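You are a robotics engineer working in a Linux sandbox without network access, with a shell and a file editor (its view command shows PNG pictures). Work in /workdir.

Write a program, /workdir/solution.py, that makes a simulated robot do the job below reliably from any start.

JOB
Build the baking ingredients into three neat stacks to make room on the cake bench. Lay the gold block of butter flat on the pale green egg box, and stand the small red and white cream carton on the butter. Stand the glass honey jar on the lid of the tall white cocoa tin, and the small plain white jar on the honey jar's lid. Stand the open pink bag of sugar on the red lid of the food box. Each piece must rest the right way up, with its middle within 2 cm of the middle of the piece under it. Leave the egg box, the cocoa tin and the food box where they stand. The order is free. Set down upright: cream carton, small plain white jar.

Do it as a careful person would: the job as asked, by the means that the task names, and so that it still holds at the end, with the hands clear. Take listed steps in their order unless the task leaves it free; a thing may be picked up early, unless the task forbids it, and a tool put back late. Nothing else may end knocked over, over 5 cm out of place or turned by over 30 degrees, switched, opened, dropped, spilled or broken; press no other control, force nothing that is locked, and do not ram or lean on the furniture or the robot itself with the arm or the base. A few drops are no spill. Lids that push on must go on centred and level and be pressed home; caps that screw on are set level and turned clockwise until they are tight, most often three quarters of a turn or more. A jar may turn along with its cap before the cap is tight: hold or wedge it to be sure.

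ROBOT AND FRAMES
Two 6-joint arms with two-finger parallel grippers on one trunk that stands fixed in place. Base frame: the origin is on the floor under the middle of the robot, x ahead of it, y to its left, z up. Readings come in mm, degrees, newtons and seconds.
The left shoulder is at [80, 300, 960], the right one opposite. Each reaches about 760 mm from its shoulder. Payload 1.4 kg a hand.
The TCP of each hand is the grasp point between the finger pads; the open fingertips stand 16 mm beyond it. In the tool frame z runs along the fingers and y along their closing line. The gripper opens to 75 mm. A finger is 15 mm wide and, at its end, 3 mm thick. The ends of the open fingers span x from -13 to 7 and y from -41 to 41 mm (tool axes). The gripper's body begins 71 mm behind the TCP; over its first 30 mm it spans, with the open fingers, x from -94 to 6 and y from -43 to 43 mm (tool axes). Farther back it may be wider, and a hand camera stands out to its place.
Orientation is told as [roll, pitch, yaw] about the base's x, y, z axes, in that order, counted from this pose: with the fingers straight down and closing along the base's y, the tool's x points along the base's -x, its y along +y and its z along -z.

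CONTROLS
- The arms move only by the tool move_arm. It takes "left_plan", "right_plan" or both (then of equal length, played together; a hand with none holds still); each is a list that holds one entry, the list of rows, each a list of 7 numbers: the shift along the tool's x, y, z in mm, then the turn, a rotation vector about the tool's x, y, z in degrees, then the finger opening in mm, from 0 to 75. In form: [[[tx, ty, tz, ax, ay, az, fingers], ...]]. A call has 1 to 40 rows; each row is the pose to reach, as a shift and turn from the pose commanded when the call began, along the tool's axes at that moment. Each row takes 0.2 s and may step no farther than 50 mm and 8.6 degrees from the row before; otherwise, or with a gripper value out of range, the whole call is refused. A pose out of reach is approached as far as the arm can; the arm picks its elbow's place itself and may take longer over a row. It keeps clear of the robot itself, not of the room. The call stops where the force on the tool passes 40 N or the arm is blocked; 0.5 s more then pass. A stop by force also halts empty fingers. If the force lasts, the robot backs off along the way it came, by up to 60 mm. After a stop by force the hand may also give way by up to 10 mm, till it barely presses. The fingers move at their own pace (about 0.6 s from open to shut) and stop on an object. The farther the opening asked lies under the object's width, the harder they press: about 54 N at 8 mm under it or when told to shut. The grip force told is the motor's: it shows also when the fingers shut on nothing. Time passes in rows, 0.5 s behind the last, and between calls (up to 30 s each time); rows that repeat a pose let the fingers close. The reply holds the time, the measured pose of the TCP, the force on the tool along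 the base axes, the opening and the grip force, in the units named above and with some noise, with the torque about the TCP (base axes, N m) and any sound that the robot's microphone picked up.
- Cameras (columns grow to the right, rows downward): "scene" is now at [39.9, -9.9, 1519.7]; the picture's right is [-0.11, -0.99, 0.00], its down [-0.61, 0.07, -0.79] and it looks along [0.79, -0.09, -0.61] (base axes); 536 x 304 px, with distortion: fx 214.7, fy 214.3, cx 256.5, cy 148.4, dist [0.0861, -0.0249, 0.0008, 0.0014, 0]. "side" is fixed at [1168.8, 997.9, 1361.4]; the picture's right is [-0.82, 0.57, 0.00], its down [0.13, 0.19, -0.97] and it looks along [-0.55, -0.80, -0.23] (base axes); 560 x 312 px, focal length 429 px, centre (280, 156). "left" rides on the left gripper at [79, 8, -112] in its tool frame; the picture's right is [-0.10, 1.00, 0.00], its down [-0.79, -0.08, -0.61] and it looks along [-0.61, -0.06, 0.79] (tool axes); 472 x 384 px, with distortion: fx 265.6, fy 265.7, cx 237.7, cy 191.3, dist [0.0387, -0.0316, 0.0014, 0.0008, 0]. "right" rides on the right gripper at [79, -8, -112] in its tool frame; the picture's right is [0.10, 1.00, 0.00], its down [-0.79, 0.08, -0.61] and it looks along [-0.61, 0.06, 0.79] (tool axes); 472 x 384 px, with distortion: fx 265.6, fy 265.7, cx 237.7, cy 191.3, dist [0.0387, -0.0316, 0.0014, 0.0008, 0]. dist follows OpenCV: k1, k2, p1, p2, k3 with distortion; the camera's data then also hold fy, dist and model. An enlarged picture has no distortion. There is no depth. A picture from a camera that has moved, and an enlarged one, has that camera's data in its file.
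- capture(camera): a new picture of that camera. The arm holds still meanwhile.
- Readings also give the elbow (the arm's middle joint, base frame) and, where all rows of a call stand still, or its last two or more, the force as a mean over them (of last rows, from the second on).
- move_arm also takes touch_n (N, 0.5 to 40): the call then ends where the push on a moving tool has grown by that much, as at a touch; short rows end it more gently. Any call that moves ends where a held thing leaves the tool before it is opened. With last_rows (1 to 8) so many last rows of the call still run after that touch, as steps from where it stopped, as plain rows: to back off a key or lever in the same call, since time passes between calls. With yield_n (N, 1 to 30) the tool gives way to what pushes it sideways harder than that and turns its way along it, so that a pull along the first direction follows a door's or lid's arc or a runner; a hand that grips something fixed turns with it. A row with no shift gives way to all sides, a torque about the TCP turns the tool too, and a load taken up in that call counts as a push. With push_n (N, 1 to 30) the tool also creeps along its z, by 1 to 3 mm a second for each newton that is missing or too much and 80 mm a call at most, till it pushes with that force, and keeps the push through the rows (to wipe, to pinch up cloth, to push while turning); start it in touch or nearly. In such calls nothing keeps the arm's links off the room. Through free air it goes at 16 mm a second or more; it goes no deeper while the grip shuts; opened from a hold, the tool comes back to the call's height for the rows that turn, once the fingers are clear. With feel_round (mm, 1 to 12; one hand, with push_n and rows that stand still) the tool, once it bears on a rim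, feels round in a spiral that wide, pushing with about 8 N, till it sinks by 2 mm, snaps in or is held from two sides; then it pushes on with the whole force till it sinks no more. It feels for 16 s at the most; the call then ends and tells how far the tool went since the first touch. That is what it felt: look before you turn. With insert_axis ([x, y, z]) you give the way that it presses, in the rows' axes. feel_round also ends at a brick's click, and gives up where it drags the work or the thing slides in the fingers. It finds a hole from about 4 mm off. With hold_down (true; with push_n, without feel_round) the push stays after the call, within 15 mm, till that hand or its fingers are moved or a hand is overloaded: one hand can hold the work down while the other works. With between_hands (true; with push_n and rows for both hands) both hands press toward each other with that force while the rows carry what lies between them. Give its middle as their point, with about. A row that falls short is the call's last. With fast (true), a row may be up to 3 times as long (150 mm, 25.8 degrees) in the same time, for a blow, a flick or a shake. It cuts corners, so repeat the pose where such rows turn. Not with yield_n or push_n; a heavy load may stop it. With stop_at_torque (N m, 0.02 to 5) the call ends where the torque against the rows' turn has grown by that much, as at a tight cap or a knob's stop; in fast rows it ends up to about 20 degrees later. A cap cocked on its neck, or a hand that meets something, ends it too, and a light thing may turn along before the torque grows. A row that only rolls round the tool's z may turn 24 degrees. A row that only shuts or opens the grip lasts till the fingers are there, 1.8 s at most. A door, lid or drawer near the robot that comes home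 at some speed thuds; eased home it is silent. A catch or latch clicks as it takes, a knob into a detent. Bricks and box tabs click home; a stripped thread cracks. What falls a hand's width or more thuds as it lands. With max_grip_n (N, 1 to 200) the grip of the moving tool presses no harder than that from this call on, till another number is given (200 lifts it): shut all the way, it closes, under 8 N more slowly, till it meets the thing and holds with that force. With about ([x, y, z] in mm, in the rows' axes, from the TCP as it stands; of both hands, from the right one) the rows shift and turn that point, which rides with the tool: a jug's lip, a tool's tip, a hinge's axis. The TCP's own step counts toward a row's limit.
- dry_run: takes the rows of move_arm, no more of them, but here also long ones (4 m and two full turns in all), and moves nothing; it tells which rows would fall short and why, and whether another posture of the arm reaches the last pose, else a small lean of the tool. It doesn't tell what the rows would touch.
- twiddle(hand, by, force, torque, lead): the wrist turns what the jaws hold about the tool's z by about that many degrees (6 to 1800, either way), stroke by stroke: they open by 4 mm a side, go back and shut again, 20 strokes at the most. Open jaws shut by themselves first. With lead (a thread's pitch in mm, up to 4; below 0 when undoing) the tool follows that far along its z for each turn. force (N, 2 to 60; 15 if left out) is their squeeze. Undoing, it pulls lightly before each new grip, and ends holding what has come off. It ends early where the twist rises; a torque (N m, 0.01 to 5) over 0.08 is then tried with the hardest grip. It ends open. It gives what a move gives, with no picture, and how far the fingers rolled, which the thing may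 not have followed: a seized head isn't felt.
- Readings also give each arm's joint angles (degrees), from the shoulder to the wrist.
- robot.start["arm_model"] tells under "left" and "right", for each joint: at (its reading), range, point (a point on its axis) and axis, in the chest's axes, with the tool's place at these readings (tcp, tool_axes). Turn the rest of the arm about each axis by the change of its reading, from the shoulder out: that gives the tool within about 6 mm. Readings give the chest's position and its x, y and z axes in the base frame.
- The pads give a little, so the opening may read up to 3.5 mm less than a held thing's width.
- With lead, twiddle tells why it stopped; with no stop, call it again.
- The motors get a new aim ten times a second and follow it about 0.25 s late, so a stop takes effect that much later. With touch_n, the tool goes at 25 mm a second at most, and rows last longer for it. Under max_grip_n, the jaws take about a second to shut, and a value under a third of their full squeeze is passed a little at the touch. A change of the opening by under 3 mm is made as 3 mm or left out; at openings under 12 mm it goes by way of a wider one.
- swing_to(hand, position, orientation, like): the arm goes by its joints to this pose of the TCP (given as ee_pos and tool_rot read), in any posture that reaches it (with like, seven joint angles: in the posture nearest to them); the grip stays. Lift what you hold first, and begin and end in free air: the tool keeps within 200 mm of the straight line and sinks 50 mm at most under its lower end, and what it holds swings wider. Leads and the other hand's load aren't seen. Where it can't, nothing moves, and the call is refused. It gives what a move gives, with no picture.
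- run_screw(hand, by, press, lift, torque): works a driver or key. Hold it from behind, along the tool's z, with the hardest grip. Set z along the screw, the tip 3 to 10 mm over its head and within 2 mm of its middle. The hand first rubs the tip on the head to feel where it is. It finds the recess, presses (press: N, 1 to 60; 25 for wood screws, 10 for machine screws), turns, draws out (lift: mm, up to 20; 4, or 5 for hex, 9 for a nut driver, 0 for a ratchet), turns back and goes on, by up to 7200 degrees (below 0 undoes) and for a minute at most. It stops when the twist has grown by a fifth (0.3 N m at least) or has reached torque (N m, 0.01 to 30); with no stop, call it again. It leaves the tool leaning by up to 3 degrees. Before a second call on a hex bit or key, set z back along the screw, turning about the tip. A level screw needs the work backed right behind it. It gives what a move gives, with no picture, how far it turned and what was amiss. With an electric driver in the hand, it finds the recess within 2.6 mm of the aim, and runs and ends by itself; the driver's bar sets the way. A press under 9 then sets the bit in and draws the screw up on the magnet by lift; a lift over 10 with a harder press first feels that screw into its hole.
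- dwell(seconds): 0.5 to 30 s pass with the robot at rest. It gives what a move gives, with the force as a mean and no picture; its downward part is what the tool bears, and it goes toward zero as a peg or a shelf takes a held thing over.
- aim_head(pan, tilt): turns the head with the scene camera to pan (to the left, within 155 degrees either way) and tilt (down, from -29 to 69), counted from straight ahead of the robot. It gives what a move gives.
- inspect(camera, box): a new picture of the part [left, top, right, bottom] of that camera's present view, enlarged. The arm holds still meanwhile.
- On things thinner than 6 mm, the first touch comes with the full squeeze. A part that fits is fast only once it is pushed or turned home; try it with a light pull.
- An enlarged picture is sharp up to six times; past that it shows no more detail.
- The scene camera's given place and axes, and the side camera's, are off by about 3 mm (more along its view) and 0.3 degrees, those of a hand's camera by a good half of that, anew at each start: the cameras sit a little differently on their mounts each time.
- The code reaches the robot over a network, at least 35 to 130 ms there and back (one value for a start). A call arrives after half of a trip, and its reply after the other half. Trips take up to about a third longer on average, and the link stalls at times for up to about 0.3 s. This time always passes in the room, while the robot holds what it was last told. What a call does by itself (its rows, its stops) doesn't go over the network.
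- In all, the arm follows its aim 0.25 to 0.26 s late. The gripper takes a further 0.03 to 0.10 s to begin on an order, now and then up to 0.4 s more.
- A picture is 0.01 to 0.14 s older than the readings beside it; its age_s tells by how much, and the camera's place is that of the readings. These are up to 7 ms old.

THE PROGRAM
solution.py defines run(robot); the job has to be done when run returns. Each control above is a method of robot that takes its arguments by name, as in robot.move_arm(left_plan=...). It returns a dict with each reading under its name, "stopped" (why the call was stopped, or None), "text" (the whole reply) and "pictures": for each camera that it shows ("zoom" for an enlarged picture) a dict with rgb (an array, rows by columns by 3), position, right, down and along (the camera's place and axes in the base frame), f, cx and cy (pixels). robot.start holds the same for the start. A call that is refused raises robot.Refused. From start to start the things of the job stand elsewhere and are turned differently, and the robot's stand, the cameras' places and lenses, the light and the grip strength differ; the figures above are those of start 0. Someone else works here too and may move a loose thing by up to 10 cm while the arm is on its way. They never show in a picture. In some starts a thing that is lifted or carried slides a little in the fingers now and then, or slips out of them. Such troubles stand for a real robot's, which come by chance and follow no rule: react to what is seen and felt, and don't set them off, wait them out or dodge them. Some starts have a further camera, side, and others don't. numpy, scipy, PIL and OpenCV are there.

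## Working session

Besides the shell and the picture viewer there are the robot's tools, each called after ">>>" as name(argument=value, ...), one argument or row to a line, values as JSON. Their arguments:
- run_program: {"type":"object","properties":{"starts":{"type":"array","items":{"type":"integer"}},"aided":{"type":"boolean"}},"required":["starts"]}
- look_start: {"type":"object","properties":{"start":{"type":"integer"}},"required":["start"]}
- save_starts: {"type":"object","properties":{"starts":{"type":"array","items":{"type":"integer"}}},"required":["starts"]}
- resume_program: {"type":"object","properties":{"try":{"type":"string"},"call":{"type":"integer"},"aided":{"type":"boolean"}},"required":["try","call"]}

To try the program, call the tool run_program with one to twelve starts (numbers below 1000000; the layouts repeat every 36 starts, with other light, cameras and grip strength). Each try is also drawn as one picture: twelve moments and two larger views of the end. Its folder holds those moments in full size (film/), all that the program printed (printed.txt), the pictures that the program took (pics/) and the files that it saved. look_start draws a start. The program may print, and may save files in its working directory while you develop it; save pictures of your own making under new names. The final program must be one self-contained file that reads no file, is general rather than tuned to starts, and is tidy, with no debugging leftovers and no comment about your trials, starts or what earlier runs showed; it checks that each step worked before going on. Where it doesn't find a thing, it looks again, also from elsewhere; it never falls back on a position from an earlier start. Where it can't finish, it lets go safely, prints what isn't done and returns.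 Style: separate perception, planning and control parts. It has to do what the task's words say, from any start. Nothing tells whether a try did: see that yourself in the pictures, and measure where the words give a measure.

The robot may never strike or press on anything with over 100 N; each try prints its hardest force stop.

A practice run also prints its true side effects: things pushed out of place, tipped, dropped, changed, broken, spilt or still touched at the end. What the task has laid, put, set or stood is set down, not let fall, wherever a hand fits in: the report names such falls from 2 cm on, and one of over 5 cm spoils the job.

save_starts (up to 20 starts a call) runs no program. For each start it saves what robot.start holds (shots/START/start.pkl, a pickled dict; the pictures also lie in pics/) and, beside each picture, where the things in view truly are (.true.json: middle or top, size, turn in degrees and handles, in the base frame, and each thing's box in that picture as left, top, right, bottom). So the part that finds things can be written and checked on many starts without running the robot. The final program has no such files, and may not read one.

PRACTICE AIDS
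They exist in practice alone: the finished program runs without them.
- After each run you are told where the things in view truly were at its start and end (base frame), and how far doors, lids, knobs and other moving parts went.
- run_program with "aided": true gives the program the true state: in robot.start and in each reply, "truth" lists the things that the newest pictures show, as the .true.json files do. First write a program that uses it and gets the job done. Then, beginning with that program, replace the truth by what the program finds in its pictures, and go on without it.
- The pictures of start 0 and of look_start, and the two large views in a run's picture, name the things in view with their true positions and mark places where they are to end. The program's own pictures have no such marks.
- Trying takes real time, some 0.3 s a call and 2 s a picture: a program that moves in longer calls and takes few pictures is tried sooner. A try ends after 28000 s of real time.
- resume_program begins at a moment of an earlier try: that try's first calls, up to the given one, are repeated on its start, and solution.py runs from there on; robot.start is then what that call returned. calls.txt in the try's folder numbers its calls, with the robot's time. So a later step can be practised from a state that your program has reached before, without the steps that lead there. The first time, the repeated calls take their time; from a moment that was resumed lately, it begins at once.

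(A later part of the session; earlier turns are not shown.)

```bash
cd /workdir; cat src/70_control.py src/80_job.py
```

```text
# ======================================================================================
# Control
# ======================================================================================

def pose_gap(wanted, found):
    """Shift and turn from one pose to another, along the base's axes."""
    return six_of(frame(wanted[:3, 3] - found[:3, 3], wanted[:3, :3] @ found[:3, :3].T))


def small_steps(poses):
    """The poses after the first, with more put between them where a step is too long for a row."""
    result = []
    for before, after in zip(poses, poses[1:]):
        step = six_of(np.linalg.inv(before) @ after)
        count = int(max(length(step[:3]) / 48, length(step[3:]) / 8.3)) + 1
        result += [before @ nudge(step * i / count) for i in range(1, count + 1)]
    return np.array(result)


class Hand:
    """Drives one soft arm to true stances: each joint is commanded ahead by what friction and the load take."""

    FREE, LADEN, CAREFUL = 42.0, 24.0, 10.0  # paces, mm a row
    GIVE = 3.283 / np.array([80, 80, 80, 10, 10, 10])  # degrees for each newton and mm a degree of lever
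    MOST_LAG = np.array([1.5, 2.5, 2.5, 4, 3, 3])

    def __init__(self, robot, side):
        start = robot.start
        chest = frame(start["chest position"], np.array(start["chest axes"]).T)
        self.robot, self.side = robot, side
        self.kinematics = Kinematics(start["arm_model"][side], chest)
        self.model = ArmModel(self.kinematics)
        self.joints, self.play = self.kinematics.at, np.zeros(6)
        self._read(start)
        self.command = self.read_pose
        self.stance = np.r_[self.read_pose[:3, 3], 0, 0, 0]
        self.lag, self.load = np.zeros(6), 0.0
        self.fingers = WIDE_OPEN

    def _read(self, reply):
        rotation = Rotation.from_euler("xyz", reply[f"{self.side}_tool_rot"], degrees=True).as_matrix()
        self.read_pose = frame(reply[f"{self.side}_ee_pos"], rotation @ FINGERS_DOWN)
        joints = self.kinematics.inverse(self.read_pose)[0]
        self.play = np.clip(self.play + self.joints - joints, -ArmModel.PLAY, ArmModel.PLAY)
        self.joints = joints
        self.opening = reply[f"{self.side}_opening"]

    @property
    def pose(self):
        """Where the tool truly is."""
        return self.model.correction(self.joints, self.play) @ self.read_pose

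    @property
    def error(self):
        return pose_gap(stance_frames(self.stance), self.pose)

    def _commands(self, stances, loads):
        joints = self.model.solve(stance_frames(stances))[0]
        return self.kinematics.forward(joints + self.lag + loads * self.GIVE * self.kinematics.rises(joints))

    def _play(self, poses, **options):
        """Send poses as rows; gives the reason if the robot stopped."""
        poses = small_steps([self.command, *poses])
        for first in range(0, len(poses), 40):
            part = poses[first:first + 40]
            rows = [[*row, self.fingers] for row in six_of(np.linalg.inv(self.command) @ part).round(3).tolist()]
            reply = self.robot.move_arm(**{f"{self.side}_plan": [rows]}, **options)
            self._read(reply)
            if reply["stopped"]:
                self.command = self.read_pose
                return reply["stopped"]
            self.command = part[-1]
        return None

    def go(self, waypoints, pace, load=None):
        """Move through stances, easing in and out of each; on the way take up another load."""
        load = self.load if load is None else load
        legs = []
        for start, end in zip([self.stance, *waypoints], np.array(waypoints, float)):
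            count = int(max(1.5 * stance_distance(start, end) / pace, 1.5 * abs(load - self.load))) + 1
            share = np.arange(1, count + 1)[:, None] / count
            legs.append(start + (end - start) * share * share * (3 - 2 * share))
        stances = np.concatenate(legs + [legs[-1][-1:]])
        stopped = self._play(self._commands(stances, np.linspace(self.load, load, len(stances) + 1)[1:, None]))
        self.load = load
        if stopped:
            self.stance = stances[np.argmin(length(stances[:, :3] - self.pose[:3, 3]))]
            self.lag, self.load = np.zeros(6), 0.0
            raise Trouble(f"the {self.side} arm stopped: {stopped}")
        self.stance = stances[-1]

    def settle(self, tolerance=1.2):
        """Take out what sag and friction leave; gives the distance that remains."""
        for _ in range(6):
            error = self.error
            if length(error[:3]) < tolerance and length(error[3:]) < 0.6 * tolerance:
                break
            missing = self.model.solve(stance_frames(self.stance))[0] - self.joints - self.play
            if self.load:
                rises = self.kinematics.rises(self.joints)
                more = (missing @ rises) / (self.GIVE * rises @ rises)
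                self.load += more
                missing -= more * self.GIVE * rises
            self.lag = np.clip(self.lag + missing, -self.MOST_LAG, self.MOST_LAG)
            self.go([self.stance], self.CAREFUL)
        return length(self.error[:3])

    def set_fingers(self, opening, **options):
        self.fingers = opening
        self._play([self.command] * 4, **options)

    def wait(self):
        self._read(self.robot.dwell(seconds=0.5))


# ======================================================================================
# The job
# ======================================================================================

class Job:
    MOST_MOVES = 12

    def __init__(self, robot):
        self.hands = {side: Hand(robot, side) for side in SIDES}
        for side, hand in self.hands.items():
            back = hand.stance - [60, 0, 0, 0, 0, 0]
            hand.go([back, shifted(back, up=100), on_side(side, PARKED)], Hand.FREE)
        self.lookout = Lookout(robot, self.hands)

    @property
    def bench(self):
        return self.lookout.bench

    def calibrate(self):
        grain = Grain(self.lookout.panorama)
        for side, hand in self.hands.items():
            sightings = []
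            for stance in on_side(side, SIGHTING_STANCES):
                hand.go([stance], Hand.FREE)
                hand.wait()
                sightings.append(self.lookout.sighting(hand))
            hand.go([on_side(side, PARKED)], Hand.FREE)
            calibration = Calibration(hand.kinematics, grain)
            calibration.add_all(sightings)
            hand.model = calibration.model
            self.lookout.casts[side] = np.median([colour_cast(self.lookout.hand_view(hand, s).picture) for s in sightings], axis=0)

    def travel(self, hand, goal):
        hand.go(route(hand.model, hand.stance, goal, self.bench), Hand.FREE)

    def take(self, hand, move):
        """Grip a piece and lift it; gives the piece as the tool holds it."""
        kind = move.piece.kind
        self.travel(hand, shifted(move.pick, back=STANDOFF))
        hand.settle(2.0)
        piece = self.lookout.look_closely(hand, kind)
        if length(piece.xy - move.piece.xy) > 8:
            raise Trouble(f"the {kind.name} has been moved")
        heading = move.pick[3] + (wrap(piece.yaw - move.piece.yaw, kind.symmetry) if kind.symmetry else 0)
        pick = grip_stances(piece.pose[:3, 3], move.grip[None], heading)[0, 0]
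        for back in (STANDOFF * 0.8, 0):
            hand.go([shifted(pick, back=back)], Hand.CAREFUL)
            hand.settle()
        hand.set_fingers(0.0, max_grip_n=kind.squeeze)
        load = Thing(kind, np.linalg.inv(hand.pose) @ piece.pose)
        self.check_hold(hand, move)
        self.lookout.bench = self.bench.without(kind)
        hand.go([pick], Hand.CAREFUL, load=kind.weight)
        hand.go([shifted(pick, up=LIFT)], Hand.CAREFUL)
        hand.settle(3.0)
        self.check_hold(hand, move)
        return load

    def check_hold(self, hand, move):
        kind = move.piece.kind
        if not -12 < hand.opening - kind.width_at(move.grip[0]) < 6:
            raise Trouble(f"the {hand.side} hand does not hold the {kind.name}")

    def set_down(self, hand, move, load, empty_lag):
        hand.go([shifted(move.place, up=10)], Hand.CAREFUL)
        hand.settle(2.0)
        hand.go([shifted(move.place, up=-3)], Hand.CAREFUL / 2)
        hand.go([shifted(move.place, up=-3)], Hand.CAREFUL, load=0.0)
        self.lookout.bench = self.bench.with_thing(move.goal)
        hand.set_fingers(WIDE_OPEN)
        hand.go([shifted(hand.stance, back=STANDOFF)], Hand.CAREFUL)

    def carry_out(self, move):
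        hand = self.hands[move.side]
        load = self.take(hand, move)
        empty_lag = np.zeros(6)
        hand.go(route(hand.model, hand.stance, shifted(move.place, up=LIFT), self.bench, load), Hand.LADEN)
        hand.settle(2.0)
        self.check_hold(hand, move)
        self.set_down(hand, move, load, empty_lag)

    def work(self):
        self.calibrate()
        planner = Planner({side: hand.model for side, hand in self.hands.items()})
        for _ in range(self.MOST_MOVES):
            self.lookout.survey()
            move = planner.next_move(self.bench)
            if move is None:
                break
            hand = self.hands[move.side]
            try:
                self.carry_out(move)
            except Trouble as trouble:
                print(f"Trouble: {trouble}.")
                hand.go([hand.stance], Hand.CAREFUL, load=0.0)
                hand.set_fingers(WIDE_OPEN)
                hand.go([shifted(hand.stance, back=40)], Hand.CAREFUL)
            self.travel(hand, on_side(move.side, PARKED))


def run(robot):
    Job(robot).work()
```

```bash
cd /workdir; cat src/30_pictures.py src/40_colour.py src/42_outline.py src/44_find.py
```

```text
# ======================================================================================
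# Perception: pictures
# ======================================================================================

@dataclass
class Picture:
    """A picture without distortion and the frame of the camera that took it."""

    rgb: np.ndarray
    pose: np.ndarray
    focal: float
    centre: np.ndarray
    valid: np.ndarray

    @staticmethod
    def of(data):
        rgb = np.ascontiguousarray(data["rgb"])
        valid = np.full(rgb.shape[:2], 255, np.uint8)
        focal, centre = data["f"], np.array([data["cx"], data["cy"]]) - 0.5
        if "dist" in data:
            lens = np.array([[focal, 0, centre[0]], [0, data["fy"], centre[1]], [0, 0, 1]])
            ideal = np.array([[focal, 0, centre[0]], [0, focal, centre[1]], [0, 0, 1]])
            rgb, valid = (cv2.undistort(image, lens, np.array(data["dist"]), None, ideal) for image in (rgb, valid))
        axes = Rotation.from_matrix(np.array([data["right"], data["down"], data["along"]]).T).as_matrix()
        return Picture(rgb, frame(data["position"], axes), focal, centre, valid == 255)

    @property
    def eye(self):
        return self.pose[:3, 3]

    def project(self, points):
        """Pixels of points; those behind the camera land far outside."""
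        local = (points - self.eye) @ self.pose[:3, :3]
        pixels = self.focal * local[..., :2] / np.maximum(local[..., 2:], 1.0) + self.centre
        return np.where(local[..., 2:] > 1.0, np.clip(pixels, -1e4, 1e4), -1e4)

    def rays(self, pixels):
        """Lines of sight in the camera's own axes."""
        return np.concatenate([(pixels - self.centre) / self.focal, np.ones(pixels.shape[:-1] + (1,))], -1)

    def sees(self, pixels):
        return sample(self.valid.view(np.uint8), pixels) > 0

    def without_spheres(self, centres, radii):
        valid = self.valid.astype(np.uint8)
        depths = (centres - self.eye) @ self.pose[:3, 2]
        sizes = self.focal * radii * length(centres - self.eye) / np.maximum(depths, 50) ** 2
        for pixel, size in zip(self.project(centres).astype(int).tolist(), sizes):
            cv2.circle(valid, pixel, int(size) + 1, 0, -1)
        return replace(self, valid=valid > 0)

    def from_above(self, image, points):
        """An image of this picture's size, spread over a level grid of points."""
        origin = points[0, 0]
        local = self.pose[:3, :3].T @ np.array([points[0, 1] - origin, points[1, 0] - origin, origin - self.eye]).T
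        to_pixels = np.vstack([self.focal * local[:2] + np.outer(self.centre, local[2]), local[2]])
        rows, columns = points.shape[:2]
        ahead = np.arange(columns) * local[2, 0] + np.arange(rows)[:, None] * local[2, 1] + local[2, 2] > 1
        spread = cv2.warpPerspective(image, to_pixels, (columns, rows), flags=cv2.INTER_LINEAR | cv2.WARP_INVERSE_MAP)
        spread[~ahead] = 0
        return spread


def sample(image, pixels):
    """The image at these pixels, zero outside it."""
    flat = pixels.reshape(-1, 2).astype(np.float32)
    padded = np.pad(flat, ((0, 1024 - len(flat) % 1024), (0, 0))).reshape(-1, 1024, 2)
    values = cv2.remap(image, padded, None, cv2.INTER_LINEAR)
    return values.reshape((-1,) + image.shape[2:])[:len(flat)].reshape(pixels.shape[:-1] + image.shape[2:])


def blur(image, sigma):
    return cv2.GaussianBlur(image, (0, 0), sigma)


def grid(xs, ys, z):
    x, y = np.meshgrid(xs, ys, indexing="ij")
    return np.stack([x, y, np.full(x.shape, z)], -1)


def stitch(tiles):
    """Join enlarged parts of one camera's view into one picture."""
    focal = np.median([tile.focal for tile in tiles])
    corners = np.array([tile.rays(np.array([[0, 0], tile.valid.shape[::-1]]))[:, :2] for tile in tiles]) * focal
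    low, high = corners[:, 0].min(0), corners[:, 1].max(0)
    size = tuple(int(n) for n in np.ceil(high - low))
    total = np.zeros(size[::-1] + (4,), np.float32)
    for tile in tiles:
        scale = focal / tile.focal
        shift = -low - scale * tile.centre
        rows, columns = (np.minimum(np.arange(n), np.arange(n)[::-1]) for n in tile.valid.shape)
        weight = np.outer(rows, columns).astype(np.float32)[..., None]
        layer = np.concatenate([tile.rgb * weight, weight], -1)
        total += cv2.warpAffine(layer, np.array([[scale, 0, shift[0]], [0, scale, shift[1]]]), size)
    rgb = np.clip(total[..., :3] / np.maximum(total[..., 3:], 1e-3) + 0.5, 0, 255).astype(np.uint8)
    return Picture(rgb, tiles[0].pose, focal, -low, total[..., 3] > 50)


# ======================================================================================
# Perception: colours
# ======================================================================================

COLOURS = ("red", "gold", "pink", "green", "white", "plain", "amber", "print", "label", "shiny", "glass")
COUNTER_TINT = np.array([0.08, 0.0, -0.12])


def ramp(values, zero, one):
    return np.clip((values - zero) / (one - zero), 0, 1)


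def roughness(image):
    """How much the image's slope varies in the calmest patch that each pixel is part of."""
    slopes = [cv2.Sobel(blur(image, 1.1), -1, *order, scale=1 / 8) for order in ((1, 0), (0, 1))]
    variance = sum(cv2.blur(slope * slope, (7, 7)) - cv2.blur(slope, (7, 7)) ** 2 for slope in slopes)
    return cv2.erode(np.sqrt(np.maximum(variance, 0)), cv2.getStructuringElement(cv2.MORPH_ELLIPSE, (13, 13)))


def colour_cast(picture):
    """A camera's gains for red, green and blue, judged by the counter."""
    pixels = picture.project(grid(np.arange(480, 760, 8), np.arange(-480, 420, 8), COUNTER_Z))
    seen = sample(picture.rgb, pixels)[picture.sees(pixels)] + 12.0
    if len(seen) < 200:
        return np.ones(3)
    return np.exp(np.median(np.log(seen / seen[:, 1:2]), axis=0) - COUNTER_TINT)


class View:
    """A picture, and how well each of its pixels suits each of the COLOURS."""

    def __init__(self, picture, cast=np.ones(3)):
        self.picture = picture
        rgb = picture.rgb.astype(np.float32)
        self.tint = blur(cv2.cvtColor(rgb / 255, cv2.COLOR_RGB2Lab), 0.7) * np.float32([1, 1.5, 1.5])
        r, g, b = cv2.split(np.log((blur(rgb, 0.8) + 12) / np.float32(cast)))
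        warm, cool = r - g, b - g
        lit = ramp(np.maximum(r, g), np.log(55), np.log(95))
        red = ramp(warm, 0.35, 0.55) * ramp(cool, -0.55, -0.35)
        gold = ramp(-cool - 1.8 * warm, 0.08, 0.25)
        orange = ramp(warm, 0.25, 0.4) * ramp(cool, -0.35, -0.55)
        pink = ramp(warm, 0.1, 0.2) * ramp(cool, -0.02, 0.06) * ramp(warm, 0.8, 0.6)
        green = ramp(warm, 0.01, -0.04) * ramp(cool, 0.04, -0.01) * ramp(cool, -0.35, -0.25) * lit
        white = ramp(np.abs(warm), 0.13, 0.05) * ramp(np.abs(cool), 0.16, 0.06) * ramp(g, np.log(90), np.log(150))
        plain = white * ramp(roughness(b), 0.0045, 0.002)
        amber = ramp(warm, 0.25, 0.42) * ramp(cool, -0.55, -0.35)
        mixed = ((white, red), (white * (1 - green), orange), (gold, plain), (white, np.maximum(amber, orange)))
        layers = [red, gold, pink, green, white, plain, amber] + [np.maximum(*pair) for pair in mixed]
        self.colours = np.stack([np.uint8(255 * layer) for layer in layers], -1)

    def suits(self, pixels, colours):
        """How well each pixel suits its colour, from 0 to 1."""
        rows, columns = self.picture.valid.shape
        column, row = np.moveaxis((pixels + 0.5).astype(int), -1, 0)
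        return self.colours[np.clip(row, 0, rows - 1), np.clip(column, 0, columns - 1), colours] / np.float32(255)


# ======================================================================================
# Perception: fitting a thing's outline to pictures
# ======================================================================================

class Surface:
    """A kind's surface as bands of small faces."""

    def __init__(self, kind):
        rings = [np.pad(outline_points(*ring[1:4]), ((0, 0), (0, 1)), constant_values=ring[0]) for ring in kind.rings]
        self.corners = np.array([rings[0] * Z] + rings + [rings[-1] * Z])
        self.along = np.roll(self.corners, -1, axis=1) - self.corners
        self.middles = self.corners + self.along / 2
        self.centres = (self.middles[:-1] + self.middles[1:]) / 2
        self.areas = np.cross(self.along[:-1] + self.along[1:], np.diff(self.middles, axis=0)) / 2
        self.colours = [None] + [ring[4] for ring in kind.rings]
        self.label = kind.label
        self.swatches = [self._swatch(band) for band, colour in enumerate(self.colours)
                         if colour and length(self.areas[band]).sum() > 700]

    def _swatch(self, band, count=21):
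        """Points spread evenly over a band, the area that each stands for, and their colour."""
        sizes = np.cumsum(length(self.areas[band]))
        faces = np.searchsorted(sizes, sizes[-1] * (np.arange(count) + 0.5) / count)
        on_top = band == len(self.colours) - 1
        shares = np.resize([0.1, 0.28, 0.6] if on_top else [0.2, 0.5, 0.8], count)[:, None]
        points = self.middles[band, faces] * (1 - shares) + self.middles[band + 1, faces] * shares
        colour = self.colours[band]
        if on_top:
            colour = "label" if self.label else "shiny" if colour == "gold" else colour
        return points, unit(self.areas[band, faces]) * sizes[-1] / count, COLOURS.index(colour)

    def edges(self, eye):
        """Pieces of the edges that face an eye: middle, span, a point inside, the colour inside."""
        facing = np.sum(self.areas * (eye - self.centres), axis=-1) > 0
        pieces = []
        for band, colour in enumerate(self.colours):
            if colour is None:
                continue
            for ring, other in ((band, band - 1), (band + 1, band + 1)):
                if other == len(self.colours):
                    continue
                stands_out = self.colours[other] != colour and colour not in ("print", "glass")
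                for j in np.flatnonzero(facing[band] & (stands_out | ~facing[other])):
                    pieces.append((self.middles[ring, j], self.along[ring, j], self.centres[band, j], colour))
            for j in np.flatnonzero(facing[band] != np.roll(facing[band], 1)):
                foot, span = self.corners[band, j], self.corners[band + 1, j] - self.corners[band, j]
                count = int(length(span) / 7)
                for point in foot + span * (np.arange(count)[:, None] + 0.5) / max(count, 1):
                    pieces.append((point, span / count, point * Z, colour))
        if self.label and facing[-1].all():
            rim = np.pad(outline_points(*self.label, 0.1, 10, 2), ((0, 0), (0, 1)), constant_values=self.corners[-1, 0, 2])
            for a, b in zip(rim, np.roll(rim, -1, axis=0)):
                pieces.append(((a + b) / 2, b - a, a * Z, "label"))
        pieces = [piece for piece in pieces if length(piece[1]) > 1]
        middles, spans, insides, colours = zip(*pieces)
        return np.array(middles), np.array(spans), np.array(insides), np.array([COLOURS.index(c) for c in colours])


SURFACES = {kind: Surface(kind) for kind in KINDS}


def hidden(points, eye, things):
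    """Which points lie behind one of the things."""
    steps = np.r_[2:20:2, 20:330:8][:, None, None]
    sight = points + unit(eye - points) * np.minimum(steps, length(eye - points)[:, None])
    result = np.zeros(len(points), bool)
    for thing in things:
        result |= thing.contains(sight, 0.7).any(axis=0)
    return result


def edge_profiles(thing, view, others, reach):
    """The thing's visible edge points, and how well each shift across the edge suits the picture."""
    picture = view.picture
    middles, spans, insides, colours = SURFACES[thing.kind].edges(thing.local(picture.eye))
    points, ends, insides = (carry(thing.pose, p) for p in (middles, middles + spans / 2, insides))
    pixels = picture.project(points)
    half = picture.project(ends) - pixels
    outward = unit(half[:, ::-1] * [1, -1])
    outward *= np.sign(np.sum(outward * (pixels - picture.project(insides)), axis=-1))[:, None]
    scale = picture.focal / length(thing.middle - picture.eye)
    keep = picture.sees(pixels) & (length(half) < 100) & ~hidden(points, picture.eye, [thing] + others)

    step = max(0.5, 0.35 * scale)
    shifts = step * np.arange(-int(reach * scale / step) - 8, int(reach * scale / step) + 9)
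    lines = (pixels[keep, None, None] + outward[keep, None, None] * shifts[:, None, None]
             + half[keep, None, None] * np.array([-0.6, 0, 0.6])[:, None])
    tint = sample(view.tint, lines).mean(axis=2)
    contrast = length(np.roll(tint, -2, axis=1) - np.roll(tint, 2, axis=1))
    own = view.suits(lines, colours[keep, None, None]).mean(axis=2)
    inner, outer = (sum(np.roll(own, way * n, axis=1) for n in (3, 5)) / 2 for way in (1, -1))
    profiles = contrast / (contrast + 25) * (0.25 + 0.25 * inner + np.clip(inner - outer, 0, 1))
    profiles *= picture.sees(lines[:, :, 1])
    profiles[:, :5] = profiles[:, -5:] = 0
    return points[keep], outward[keep] / step, profiles.astype(np.float32), 2 * length(half[keep]) / scale, step / scale


def fit_outline(thing, views, others, motions, spans, pivot=None):
    """Move a thing by up to `spans` of each motion to where its edges suit the views best.

    Gives the moved thing, the mean match of its edges, and their visible length.
    """
    motions, spans = np.array(motions, float), np.array(spans, float)
    trials = np.array(list(itertools.product(np.linspace(-1, 1, 13), repeat=len(spans))))
    quality = seen = 0.0
    for shrink in (1, 3.5, 12):
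        centre = thing.pose[:3, 3] if pivot is None else pivot
        moves = trials * spans / shrink
        reach = 1.6 * spans.max() / shrink + 1
        scores, seen = np.zeros(len(moves)), 0.0
        for view in views:
            points, outward, profiles, weights, resolution = edge_profiles(thing, view, others, reach)
            if len(points) == 0:
                continue
            moved = points + motions[:, None, :3] + np.cross(np.radians(motions[:, None, 3:]), points - centre)
            rates = np.sum((view.picture.project(moved) - view.picture.project(points)) * outward, axis=-1)
            slack = int(spans.max() / shrink / 12 / resolution)
            profiles = cv2.dilate(profiles, np.ones((1, 2 * slack + 1)))
            columns = moves @ rates + profiles.shape[1] // 2
            scores += sample(profiles, np.stack([columns, np.broadcast_to(np.arange(len(points)), columns.shape)], -1)) @ weights
            seen += weights.sum()
        if seen == 0:
            return thing, 0.0, 0.0
        best = np.argmax(scores / seen - 1e-3 * length(trials))
        thing = Thing(thing.kind, frame(centre) @ nudge(moves[best] @ motions) @ frame(-centre) @ thing.pose)
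        quality = scores[best] / seen
    return thing, quality, seen


def fit_standing(thing, views, others, span):
    """Fit place and turn of a thing that stands on its foot."""
    count = 3 if thing.kind.symmetry else 2
    return fit_outline(thing, views, others, np.eye(6)[[0, 1, 5]][:count], [span] * count)


# ======================================================================================
# Perception: finding the things
# ======================================================================================

def free_sight(picture, things):
    """For each pixel, how far one can see before one of the things comes in the way."""
    sight = picture.valid * np.float32(5000)
    for thing in sorted(things, key=lambda thing: -length(thing.middle - picture.eye)):
        pixels = picture.project(carry(thing.pose, SURFACES[thing.kind].corners.reshape(-1, 3)))
        if np.abs(pixels).max() < 5000:
            cv2.fillConvexPoly(sight, cv2.convexHull(pixels.round().astype(np.int32)), length(thing.middle - picture.eye))
    return sight * picture.valid


def colour_match(kind, poses, view, sight):
    """For many poses of a kind, how well the picture shows its colours there and not round about."""
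    picture = view.picture
    eyes = carry(np.linalg.inv(poses), picture.eye[None])
    total = weights = 1e-6
    for points, areas, colour in SURFACES[kind].swatches:
        pixels = picture.project(carry(poses, points))
        visible = sample(sight, pixels) > length(eyes - Z * kind.height / 2)
        shown = np.maximum(np.sum(unit(eyes - points) * areas, axis=-1), 0) * np.where(visible, 1, 0.4)
        suits = np.where(visible, view.suits(pixels, colour), 0.1)
        match = np.sum(suits * shown, axis=-1) / (shown.sum(axis=-1) + 1e-6)
        weight = np.sqrt(shown.sum(axis=-1))
        total, weights = total + weight * np.log(0.1 + 0.9 * match), weights + weight
    around = np.pad(outline_points(*kind.footprint + 9, 3, 3), ((0, 0), (0, 1)), constant_values=kind.height)
    spill = view.suits(picture.project(carry(poses, around)), COLOURS.index(kind.rings[-1][4])).mean(axis=-1)
    return np.exp(total / weights) * (1 - 0.7 * spill)


def likely_places(kind, places, view, others, count=6):
    """The best-coloured poses of a kind standing at the places, well apart."""
    period, sight = kind.symmetry or 1, free_sight(view.picture, others)
    rough = np.max([colour_match(kind, frame(places, turn(Z, yaw)), view, sight) for yaw in np.arange(0, period, 60)], axis=0)
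    places = places[np.argsort(-rough)[:300]]
    poses = frame(places[:, None], turn(Z, np.arange(0, period, 10))).reshape(-1, 4, 4)
    scores = colour_match(kind, poses, view, sight)
    result = []
    least = max(0.15, 0.55 * scores.max(initial=0))
    while len(result) < count and scores.max(initial=0) > least:
        best = poses[np.argmax(scores)]
        result.append(Thing(kind, best))
        scores[length(poses[:, :3, 3] - best[:3, 3]) < 22] = 0
    return result


def belief(thing, views, others, span=9):
    """The thing fitted to the views, and how much its edges and colours speak for it."""
    thing, edges, _ = fit_standing(thing, views, others, span)
    colours = max(colour_match(thing.kind, thing.pose[None], view, free_sight(view.picture, others))[0] for view in views)
    return thing, edges * colours


def find(kind, places, views, others):
    """The likeliest pose of a kind at one of the places, and the belief in it."""
    for other in others:
        places = places[other.distance(places + Z * 15) > min(kind.footprint[1] - 12, 14)]
    found = [belief(guess, views, others) for view in views for guess in likely_places(kind, places, view, others)]
    found.sort(key=lambda pair: -pair[1])
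    if kind.symmetry:
        found += [belief(Thing(kind, thing.pose @ frame(np.zeros(3), turn(Z, yaw))), views, others)
                  for thing, _ in found[:2] for yaw in (-30, -15, 15, 30, 45)]
    if not found:
        return None, 0.0
    return belief(max(found, key=lambda pair: pair[1])[0], views, others, 5)


def find_edge(picture):
    """The counter's front edge as x = a + b * y: the line along which its tan colour begins."""
    xs, ys = np.arange(250.0, 620), np.arange(-520.0, 420, 4)
    r, _, b = cv2.split(np.log(picture.from_above(blur(picture.rgb.astype(np.float32), 1.0), grid(xs, ys, COUNTER_Z)) + 25))
    rise = np.clip(cv2.Sobel(blur(r - b, 2.5), -1, 0, 1, scale=1 / 8), -0.03, 0.03)
    lines = grid(xs, np.linspace(-0.15, 0.15, 61), 0).reshape(-1, 3)
    rows = lines[:, :1] + lines[:, 1:2] * ys - xs[0]
    support = sample(rise, np.stack([np.broadcast_to(np.arange(len(ys)), rows.shape), rows], -1)).mean(axis=1)
    x, slope, _ = lines[np.argmax(support)]
    front_face = COUNTER_THICKNESS * max(x - picture.eye[0], 0) / (picture.eye[2] - COUNTER_Z)
    return np.array([x + front_face, slope])
```

```bash
cd /workdir; cat src/50_calib.py src/55_eyes.py; cat dev/spy.py dev/fast.py dev/build.py dev/util.py
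```

```text
# ======================================================================================
# Perception: where the hands truly are, from the grain of the counter
# ======================================================================================

class Grain:
    """The counter's speckled top as the scene camera sees it, to place the hand cameras by."""

    STEP, PATCH = 1.25, 16
    POINTS = grid(np.arange(330, 1000, STEP), np.arange(-720, 560, STEP), COUNTER_Z)

    def __init__(self, picture):
        self.map, _ = self._from_above(picture)

    def _from_above(self, picture):
        grey, seen = (picture.from_above(image.astype(np.float32), self.POINTS)
                      for image in (cv2.cvtColor(picture.rgb, cv2.COLOR_RGB2GRAY), picture.valid))
        seen = (seen > 0.99).astype(np.float32)
        fine, coarse = (blur(grey * seen, sigma) / np.maximum(blur(seen, sigma), 1e-3) for sigma in (1.0, 5.5))
        return np.clip(fine - coarse, -25, 25) * seen, seen > 0

    def match(self, picture, search):
        """Specks of the counter that the picture shows too, and its lines of sight to them."""
        view, seen = self._from_above(picture)
        half, reach = self.PATCH, int(search / self.STEP)
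        usable = cv2.erode(seen.astype(np.uint8), np.ones((2 * half + 1,) * 2), borderValue=0) > 0
        near = length(self.POINTS[::half, ::half] - picture.eye) < 2.8 * (picture.eye[2] - COUNTER_Z)
        here, there = [], []
        for i, j in np.argwhere(usable[::half, ::half] & near) * half:
            top, left = max(i - half - reach, 0), max(j - half - reach, 0)
            score = cv2.matchTemplate(self.map[top:i + half + reach + 1, left:j + half + reach + 1],
                                      view[i - half:i + half + 1, j - half:j + half + 1], cv2.TM_CCOEFF_NORMED)
            row, column = np.unravel_index(np.argmax(score), score.shape)
            if score[row, column] > 0.45 and 0 < row < score.shape[0] - 1 and 0 < column < score.shape[1] - 1:
                fraction = [peak_offset(score[row - 1:row + 2, column]), peak_offset(score[row, column - 1:column + 2])]
                here.append(self.POINTS[i, j])
                there.append(self.POINTS[top + row + half, left + column + half] + self.STEP * np.r_[fraction, 0])
        if len(here) < 12:
            return np.zeros((2, 0, 3))
        here, there = np.array(here), np.array(there)
        _, agree = cv2.findHomography(here[:, :2], there[:, :2], cv2.RANSAC, 1.2 + search / 50)
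        agree = np.zeros(len(here), bool) if agree is None else agree.ravel() > 0
        return there[agree], picture.rays(picture.project(here[agree]))


def peak_offset(three):
    return 0.5 * (three[0] - three[2]) / min(three[0] - 2 * three[1] + three[2], -1e-6)


@dataclass
class Sighting:
    """A hand camera's picture, placed as the motors read it."""

    picture: Picture
    joints: np.ndarray
    play: np.ndarray

    def true_pose(self, model):
        return model.correction(self.joints, self.play) @ self.picture.pose @ model.camera_seat

    def true_picture(self, model):
        return replace(self.picture, pose=self.true_pose(model))


class Calibration:
    """Fits the errors of one arm so that its camera agrees with the scene camera on the counter."""

    ENOUGH_SPECKS, FIRST_SEARCH = 28, 65
    ROUGHNESS = np.array([0.5, 0.5, 0.5, 0.1, 0.1, 0.1])  # of a single pose about the model

    def __init__(self, kinematics, grain):
        self.kinematics, self.grain = kinematics, grain
        self.errors = np.zeros(len(ArmModel.SPREAD))
        self.fixes = []

    @property
    def model(self):
        return ArmModel(self.kinematics, self.errors)

    def add_all(self, sightings):
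        """Take in the pictures that the camera can be placed by, the clearest first."""
        ranked = sorted(sightings, key=lambda s: -len(self.grain.match(s.true_picture(self.model), self.FIRST_SEARCH)[0]))
        for sighting in [sighting for sighting in ranked if not self._add(sighting)]:
            self._add(sighting)

    def _add(self, sighting):
        picture = sighting.true_picture(self.model)
        for search in (20, 5) if self.fixes else (self.FIRST_SEARCH, 15, 5):
            specks, rays = self.grain.match(picture, search)
            if len(specks) < (self.ENOUGH_SPECKS if self.fixes else 2 * self.ENOUGH_SPECKS):
                return False
            pose, covariance = self._place_camera(picture, specks, rays)
            picture = replace(picture, pose=pose)
        whitener = np.linalg.inv(np.linalg.cholesky(4 * covariance + np.diag(self.ROUGHNESS ** 2)))
        self.fixes.append((sighting, np.linalg.inv(pose), whitener))
        self.errors = least_squares(self._misfits, self.errors, x_scale=ArmModel.SPREAD, loss="soft_l1",
                                    f_scale=3, max_nfev=10, xtol=2e-3).x
        return True

    @staticmethod
    def _place_camera(picture, specks, rays):
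        def misfits(six):
            local = carry(np.linalg.inv(picture.pose @ nudge(six)), specks)
            return np.r_[picture.focal * (local[:, :2] / local[:, 2:] - rays[:, :2]).ravel(), six / 30]

        fit = least_squares(misfits, np.zeros(6), loss="soft_l1", f_scale=0.4, max_nfev=20)
        return picture.pose @ nudge(fit.x), np.linalg.inv(fit.jac.T @ fit.jac) * np.mean(fit.fun ** 2)

    def _misfits(self, errors):
        model = ArmModel(self.kinematics, errors)
        return np.concatenate([errors / ArmModel.SPREAD]
                              + [whitener @ six_of(to_fix @ sighting.true_pose(model))
                                 for sighting, to_fix, whitener in self.fixes])


# ======================================================================================
# Perception: the cameras
# ======================================================================================

WORK_AREA = np.concatenate([grid(np.arange(340, 901, 20), np.arange(-620, 501, 20), COUNTER_Z).reshape(-1, 3),
                            grid(np.arange(380, 801, 20), np.arange(-460, 461, 20), COUNTER_Z + 140).reshape(-1, 3)])


class RoomCamera:
    """A camera that stays where it is, and enlarges what it is asked to show."""

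    DETAIL = 0.9  # mm a pixel

    def __init__(self, robot, name):
        self.robot, self.name = robot, name
        data = robot.start["pictures"][name]
        self.overview = Picture.of(data)
        self.distortion = data.get("dist", (0.0, 0.0))[:2]

    def show(self, points):
        """One enlarged picture that holds the points, or None if they are out of view."""
        overview = self.overview
        size = np.array(overview.valid.shape[::-1])
        pixels = overview.project(points)
        spread = np.minimum(np.sum(overview.rays(pixels)[:, :2] ** 2, axis=-1, keepdims=True), 2.5)
        pixels += (pixels - overview.centre) * spread * (self.distortion[0] + self.distortion[1] * spread)
        pixels = pixels[np.all((pixels > 0) & (pixels < size), axis=-1)]
        if len(pixels) == 0:
            return None
        zoom = np.clip(length(points.mean(axis=0) - overview.eye) / overview.focal / self.DETAIL, 1, 6)
        low, high = np.maximum(pixels.min(0) - 3, 0), np.minimum(pixels.max(0) + 3, size)
        shapes = size / zoom, size[::-1] / zoom, np.full(2, np.sqrt(size.prod()) / zoom)
        box = np.minimum(min(shapes, key=lambda shape: np.ceil((high - low) / shape / 0.9).prod()), size)
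        counts = np.ceil(np.maximum(high - low - box, 0) / box / 0.88).astype(int) + 1
        steps = [np.linspace(a, b, n) if n > 1 else [(a + b) / 2] for a, b, n in zip(low, high - box, counts)]
        corners = np.clip(list(itertools.product(*steps)), 0, size - box)
        nearest = np.argmin(np.abs((pixels[:, None] - corners - box / 2) / box).max(axis=-1), axis=1)
        tiles = []
        for corner in corners[np.unique(nearest)]:
            reply = self.robot.inspect(camera=self.name, box=[int(round(n)) for n in (*corner, *(corner + box))])
            tiles.append(Picture.of(reply["pictures"]["zoom"]))
        return stitch(tiles)


def around(things, reach):
    """Points on and round the things."""
    ring = np.pad(direction(np.arange(0, 360, 30)), ((0, 0), (0, 1)))
    return np.array([[*thing.xy, z] + point for thing in things for z in (thing.foot, thing.top + 10)
                     for share in (0.4, 1) for point in share * (length(thing.kind.footprint[:2]) + reach) * ring])


class Lookout:
    """Takes the pictures and keeps the bench up to date."""

    FREE_ROWS = 135     # of a hand camera's picture; the gripper fills the rest
    LEAST_BELIEF = 0.06

    def __init__(self, robot, hands):
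        self.robot, self.hands = robot, hands
        self.scene = RoomCamera(robot, "scene")
        self.panorama = self.scene.show(WORK_AREA)
        self.bench = Bench(find_edge(self.panorama))
        self.casts = {"scene": colour_cast(self.panorama)}
        self.beliefs = {}

    def sighting(self, hand):
        picture = Picture.of(self.robot.capture(camera=hand.side)["pictures"][hand.side])
        return Sighting(picture, hand.joints, hand.play)

    def hand_view(self, hand, sighting):
        picture = sighting.true_picture(hand.model)
        valid = picture.valid.copy()
        valid[self.FREE_ROWS:] = False
        return View(replace(picture, valid=valid), self.casts.get(hand.side, np.ones(3)))

    def scene_view(self, points):
        picture = self.scene.show(points)
        for hand in self.hands.values():
            centres, radii = arm_spheres(hand.model, hand.pose, hand.joints, hand.opening)
            picture = picture.without_spheres(centres, radii + 4)
        return View(picture, self.casts["scene"])

    def _places(self, kind):
        """Where a thing may stand: on the counter, or on top of another."""
        places = grid(np.arange(340, 860, 8.0), np.arange(-520, 500, 8.0), COUNTER_Z).reshape(-1, 3)
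        places = places[self.bench.depth(places) > 10]
        support = self.bench.things.get(RESTS_ON.get(kind))
        if support is not None:
            on_top = grid(*(np.arange(-half, half + 1, 6) for half in support.kind.footprint[:2]), support.kind.height)
            places = np.concatenate([places, carry(support.pose, on_top.reshape(-1, 3))])
        return places

    def update(self, kinds, views):
        """Confirm each of these things where it is believed to be, or else search the views for it."""
        doubtful = {}
        for kind in sorted(kinds, key=lambda kind: -self.bench.things[kind].foot if kind in self.bench.things else 0):
            if kind not in self.bench.things:
                doubtful[kind] = None, 0.0
            elif not self.bench.is_covered(kind):
                thing, strength = belief(self.bench.things[kind], views, self.bench.others(kind))
                if strength > 0.7 * self.beliefs[kind]:
                    self.bench = self.bench.with_thing(thing)
                else:
                    doubtful[kind], self.bench = (thing, 1.4 * strength), self.bench.without(kind)
        for kind in (kind for kind in KINDS if kind in doubtful):
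            found = find(kind, self._places(kind), views, self.bench.others())
            thing, strength = max(doubtful[kind], found, key=lambda pair: pair[1])
            if strength > self.LEAST_BELIEF:
                self.bench = self.bench.with_thing(thing)
                self.beliefs.setdefault(kind, strength)

    def survey(self):
        known = self.bench.others()
        self.update(KINDS, [self.scene_view(around(known, 40) if len(known) == len(KINDS) else WORK_AREA)])

    def look_closely(self, hand, kind):
        """Look at one thing with the scene camera and with the hand before it."""
        views = [self.scene_view(around([self.bench.things[kind]], 40)), self.hand_view(hand, self.sighting(hand))]
        self.update([kind], views)
        if kind not in self.bench.things:
            raise Trouble(f"the {kind.name} is no longer where it was")
        return self.bench.things[kind]
"""Dev-only logging round the program in core.py."""
import sys,pickle,time,json,traceback; sys.path.insert(0,'/workdir/dev')
import core
from core import *
from xlib import watchdog
np.set_printoptions(linewidth=220,suppress=True,precision=1)
NAMES={'butter pack':BUTTER,'egg box':EGG_BOX,'light cream carton':CARTON,'honey jar':HONEY_JAR,'small jar':SMALL_JAR,'bag of sugar':SUGAR,'cocoa tin':COCOA_TIN,'food box':FOOD_BOX}
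class Spy:
    def __init__(s,robot):
        s.r=robot;s.start=robot.start;s.Refused=robot.Refused;s.truth={};s.t=0;s.n=0;s.last=robot.start;s.note(robot.start);s.rec=[]
    def note(s,r):
        s.t=r.get('time_s',s.t)
        if 'left_ee_pos' in r: s.last=r
        for o in r.get('truth') or []:
            if o['name'] in NAMES:
                k=NAMES[o['name']];old=s.truth.get(k);s.truth[k]=o
                if old and (length(np.subtract(old['centre'],o['centre']))>1.5 or abs(old['tilt']-o['tilt'])>1):
                    print(f'      truth {k.name}: {old["centre"]} -> {o["centre"]} foot {o["foot_top_z"][0]} yaw {o["yaw"]} tilt {o["tilt"]}')
    def __getattr__(s,name):
        f=getattr(s.r,name)
        def call(**kw):
            r=f(**kw);s.n+=1;s.note(r)
            for k in r:
                if 'reach' in k or 'sound' in k or 'heard' in k: print('      !',k,r[k])
            if r.get('stopped'): print('      ! stopped',r['stopped'])
            return r
        return call
def true_thing(spy,k):
    o=spy.truth.get(k)
    return o and Thing.standing(k,o['centre'][:2],o['yaw'],o['foot_top_z'][0])
def wrap_method(cls,name,before=None,after=None):
    f=getattr(cls,name)
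    def g(*a,**kw):
        if before: before(*a,**kw)
        r=f(*a,**kw)
        if after: after(r,*a,**kw)
        return r
    setattr(cls,name,g)
def say(m): return m and f'{m.piece.kind.name}:{m.side} grip{m.grip} pick{m.pick[:4]} place{m.place[:4]} cost {m.cost:.1f}'+('' if m.goal.foot>915 else ' PARK')
P=lambda p:(p.rgb,p.pose,p.focal,p.centre,p.valid)
def run(robot,verbose=True,seconds=3000):
    sys.stdout=open('log.txt','w',buffering=1);watchdog(seconds);spy=Spy(robot);T=lambda:f'[{spy.t:6.1f} #{spy.n}]'
    def state(h): return f'{h.side[0]} at{h.pose[:3,3]} err{h.error} dq{(h.kinematics.inverse(h.command)[0]-h.joints)} load {h.load:.1f} open {h.opening} f{np.array(spy.last[h.side+"_wrist_force"])}'
    if verbose: wrap_method(Hand,'go',after=lambda r,h,w,p,**k:print(T(),'  go',len(w),p,state(h)))
    wrap_method(Hand,'settle',after=lambda r,h,*a:print(T(),' settled',state(h)))
    wrap_method(Hand,'set_fingers',after=lambda r,h,*a,**k:print(T(),' fingers',a,k,state(h),spy.last[h.side+'_grasp_force']))
    wrap_method(Planner,'next_move',after=lambda r,*a:print(T(),'MOVE',say(r)))
    def updated(r,L,kinds,views):
        line=[]
        for k in kinds:
            t,tt=L.bench.things.get(k),true_thing(spy,k)
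            if t is None: line.append(f'{k.name[:5]} LOST');continue
            b=belief(t,views,L.bench.others(k),1)[1]
            line.append(f'{k.name[:5]} {b:.2f} '+(f'{t.pose[:3,3]-tt.pose[:3,3]}'+(f'{wrap(t.yaw-tt.yaw,k.symmetry):.0f}d' if k.symmetry else '') if tt else f'@{t.pose[:3,3]}'))
        print(T(),'SEEN',' | '.join(line))
        spy.rec.append(dict(n=spy.n,kinds=[k.name for k in kinds],views=[P(v.picture) for v in views],casts=dict(L.casts),edge=L.bench.edge,bench={k.name:t.pose for k,t in L.bench.things.items()},truth={k.name:o for k,o in spy.truth.items()}))
    wrap_method(Lookout,'update',after=updated)
    spy.moves=[]
    wrap_method(Hand,'_play',before=lambda h,*a,**k:setattr(h,'q0',h.joints),after=lambda r,h,p,**k:spy.moves.append(dict(side=h.side,n=spy.n,q0=h.q0,q=h.joints,cmds=h.kinematics.inverse(np.array(p))[0],load=h.load,opening=h.opening,f=spy.last[h.side+'_wrist_force'],read=spy.last[h.side+'_joint angles'])))
    if HOOK: HOOK(spy)
    try: core.run(spy)
    except Exception: traceback.print_exc(file=sys.stdout)
    print(T(),'END cpu',time.process_time())
    pickle.dump(spy.rec,open('rec.pkl','wb'));pickle.dump(spy.moves,open('moves.pkl','wb'))
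HOOK=None
"""Dev-only: the job with a stored calibration and the truth in place of the cameras."""
import os,spy
from spy import *
def hook(s):
    n=int(os.getcwd().split('start')[-1].split('_')[0]);D=pickle.load(open('/workdir/tmp/models.pkl','rb'))[n];K={k.name:k for k in KINDS}
    class Truth:
        def __init__(L,robot,hands):
            L.T={K[k]:Thing(K[k],p) for k,p in D['things'].items()};L.bench=Bench(np.array([L.T[FOOD_BOX].xy[0]-235,0]),dict(L.T))
        def survey(L):
            s.capture(camera='scene')
            for k in KINDS:
                t=true_thing(s,k)
                if t: L.T[k]=t
            L.bench=Bench(L.bench.edge,{k:t for k,t in L.T.items() if k not in s.truth or s.truth[k]['tilt']<20})
        def look_closely(L,hand,kind):
            L.survey();return L.bench.things[kind]
    def calibrate(job):
        for side,h in job.hands.items(): h.model=ArmModel(h.kinematics,D['errors'][side])
    core.Lookout=Truth;Job.calibrate=calibrate
def run(robot,**kw):
    spy.HOOK=hook;spy.run(robot,**kw)
import glob
def text(): return ''.join(open(f).read() for f in sorted(glob.glob('/workdir/src/[0-9]*.py')))
def build():
    t=text(); open('/workdir/dev/core.py','w').write(t); return t
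if __name__=='__main__': build()
import sys,pickle,time,json,glob,os; sys.path.insert(0,'/workdir/dev')
import build; build.build()
from core import *
np.set_printoptions(linewidth=200,suppress=True,precision=2)
NAMES={'butter pack':BUTTER,'egg box':EGG_BOX,'light cream carton':CARTON,'honey jar':HONEY_JAR,'small jar':SMALL_JAR,'bag of sugar':SUGAR,'cocoa tin':COCOA_TIN,'food box':FOOD_BOX}
def true_things(truth):
    out={}
    for o in truth:
        if o['name'] in NAMES:
            k=NAMES[o['name']];out[k]=Thing.standing(k,o['centre'][:2],o['yaw'],o['foot_top_z'][0])
        if o['name']=='lid' and o['size'][0]>160 and FOOD_BOX not in out: out[FOOD_BOX]=Thing.standing(FOOD_BOX,o['centre'][:2],o['yaw'])
        if o['name']=='jar lid' and SMALL_JAR not in out: out[SMALL_JAR]=Thing.standing(SMALL_JAR,o['centre'][:2],o['yaw'],o['foot_top_z'][1]-70)
    return out
def shot(n):
    st=pickle.load(open(f'/workdir/shots/{n}/start.pkl','rb'));tr=[]
    for c in('scene','side'):
        f=f'/workdir/shots/{n}/pics/000_{c}.true.json'
        if os.path.exists(f): tr+=json.load(open(f))['things']
    return st,true_things(tr)
def draw(pic,things,scale=1,col=(0,255,0),im=None):
    if im is None: im=cv2.resize(pic.rgb[...,::-1],None,fx=scale,fy=scale,interpolation=cv2.INTER_CUBIC)
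    for t in things:
        m,s,_,_=SURFACES[t.kind].edges(t.local(pic.eye));P=carry(t.pose,m);k=~hidden(P,pic.eye,list(things))
        for a,b in zip(pic.project(carry(t.pose,m-s/3))[k],pic.project(carry(t.pose,m+s/3))[k]):
            if max(abs(a).max(),abs(b).max())<5000: cv2.line(im,tuple(np.round(((a+.5)*scale-.5)*16).astype(int).tolist()),tuple(np.round(((b+.5)*scale-.5)*16).astype(int).tolist()),col,1,cv2.LINE_AA,4)
    return im
def tile(ims,cols,out='/workdir/tmp/m.png'):
    h=max(i.shape[0] for i in ims);w=max(i.shape[1] for i in ims);M=np.zeros(((len(ims)+cols-1)//cols*h,cols*w,3),np.uint8)
    for k,i in enumerate(ims): r,c=divmod(k,cols);M[r*h:r*h+i.shape[0],c*w:c*w+i.shape[1]]=i
    cv2.imwrite(out,M)
```

```bash
cd /workdir; cat dev/exp.py | head -80; cat dev/tplan.py; ls runs | tail -40; cat shots/0/pics/000_scene.true.json | head -c 1500
```

```text
"""Dev-only: experiments from a resumed state."""
import sys,pickle; sys.path.insert(0,'/workdir/dev')
from core import *
from xlib import watchdog
np.set_printoptions(linewidth=220,suppress=True,precision=1)
class X_:
    def __init__(s,robot,start,tryname,n,side='right'):
        watchdog(900)
        st=pickle.load(open(f'/workdir/shots/{start}/start.pkl','rb'));s.side=side;s.r=robot
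        s.k=Kinematics(st['arm_model'][side],frame(st["chest position"], np.array(st["chest axes"]).T))
        m=[m for m in pickle.load(open(f'/workdir/runs/{tryname}/moves.pkl','rb')) if m['n']<=n and m['side']==side][-1]
        s.c=s.k.forward(m['cmds'][-1]);s.read(robot.start);s.fingers=0.0
    def read(s,r):
        s.last=r;s.p=frame(r[f'{s.side}_ee_pos'],Rotation.from_euler('xyz',r[f'{s.side}_tool_rot'],degrees=True).as_matrix()@FINGERS_DOWN)
    def show(s,tag):
        r=s.last;g=pose_gap(s.c,s.p)
        print(f'{r["time_s"]:6.1f}',tag,'at',s.p[:3,3],'gap',g[:3],f'{length(g[3:]):.1f}','dq',s.k.inverse(s.c)[0]-s.k.inverse(s.p)[0],'f',r[s.side+'_wrist_force'],(r.get('stopped') or '')[:60],[k for k in r if 'reach' in k] or '')
    def rows(s,shifts,tag,**kw):
        poses=np.array([frame(d)@s.c for d in np.array(shifts,float)])
        return s.poses(poses,tag,**kw)
    def poses(s,poses,tag,**kw):
        rows=[[*row,s.fingers] for row in six_of(np.linalg.inv(s.c)@poses).round(3).tolist()]
        r=s.r.move_arm(**{s.side+'_plan':[rows]},**kw);s.read(r);s.c=poses[-1];s.show(tag);return r['stopped']
    def swing(s,pose,tag='swing'):
        o=Rotation.from_matrix(pose[:3,:3]@FINGERS_DOWN).as_euler('xyz',degrees=True)
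        try: r=s.r.swing_to(hand=s.side,position=pose[:3,3].round(2).tolist(),orientation=o.round(2).tolist())
        except s.r.Refused as e: print('refused',e);return
        s.read(r);s.c=pose;s.show(tag);print('    ',r['text'][:200].replace('\n',' / '))
from util import *
def setup(n):
    st,T=shot(n);chest=frame(st['chest position'],np.array(st['chest axes']).T)
    return Planner({s:ArmModel(Kinematics(st['arm_model'][s],chest)) for s in SIDES}),Bench(np.array([T[FOOD_BOX].xy[0]-235,0]),T)
def say(m): return f'{m.piece.kind.name[:3]}:{m.side[0]} h{m.grip[0]:.0f} b{m.grip[1]:.0f} L{m.grip[2]:.0f} {m.pick[3]:.0f}>{m.place[3]:.0f} c{m.cost:.1f}'
if __name__=='__main__':
  for n in map(int,sys.argv[1:]):
    P,B=setup(n);t=time.time();S=P.sequence(B)
    print(n,len(S),' | '.join(map(say,S)),'%.1fs'%(time.time()-t),flush=True)
003_start0
004_start5
004_start8
005_start5
005_start8
006_start5
006_start8
007_start21
008_start0
008_start1
008_start10
008_start11
008_start2
008_start3
008_start4
008_start5
008_start6
008_start7
008_start8
008_start9
009_start10
009_start4
009_start8
010_start1
010_start5
010_start7
011_start1
011_start2
011_start5
011_start7
012_start1
013_start1
014_start1
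015_start1
016_start1
017_start1
018_start1
{"time_s": 0.0, "things": [{"name": "butter pack", "centre": [515.0, 21.0, 930.0], "size": [100.0, 62.0, 40.0], "yaw": 0.0, "tilt": 0, "foot_top_z": [910.0, 950.0], "box": [221, 185, 241, 217]}, {"name": "egg box", "centre": [551.0, 128.0, 945.0], "size": [156.0, 106.0, 70.0], "yaw": 0.0, "tilt": 0, "foot_top_z": [910.0, 980.0], "box": [180, 171, 216, 216]}, {"name": "light cream carton", "centre": [563.0, 272.0, 976.0], "size": [57.0, 57.0, 133.0], "yaw": 133.0, "tilt": 0, "foot_top_z": [910.0, 1043.0], "box": [135, 167, 170, 209]}, {"name": "honey jar", "centre": [541.0, -211.0, 958.0], "size": [70.0, 70.0, 96.0], "yaw": -40.0, "tilt": 0, "foot_top_z": [910.0, 1006.0], "box": [286, 175, 308, 199]}, {"name": "lid", "centre": [677.0, -300.0, 1030.0], "size": [86.0, 86.0, 18.0], "yaw": 132.0, "tilt": 0, "foot_top_z": [1021.0, 1039.0], "box": [302, 135, 324, 151]}, {"name": "small jar", "centre": [580.0, -330.0, 943.0], "size": [52.0, 51.0, 67.0], "yaw": -90.0, "tilt": 0, "foot_top_z": [910.0, 977.0], "box": [317, 172, 329, 187]}, {"name": "lid", "centre": [541.0, -211.0, 1002.0], "size": [60.0, 59.0, 14.0], "yaw": -40.0, "tilt": 0, "foot_top_z": [995.0, 1009.0], "box": [290, 167, 308, 182]}, {"name": "bag of sugar", "centre": [526.0, -85.0, 979.0], "size": [91.0, 64.0, 138.0], "yaw": 0.0, "tilt": 0, "foot_top_z": [910.0, 1048.0], "box": [252, 159, 274, 209]}, {"name": "lid", "centre": [710.0, -90.0, 969.0], "size": [170.0, 98.0, 17.0], "yaw": -90.0, "tilt": 0, "foot_top_z": [9
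```

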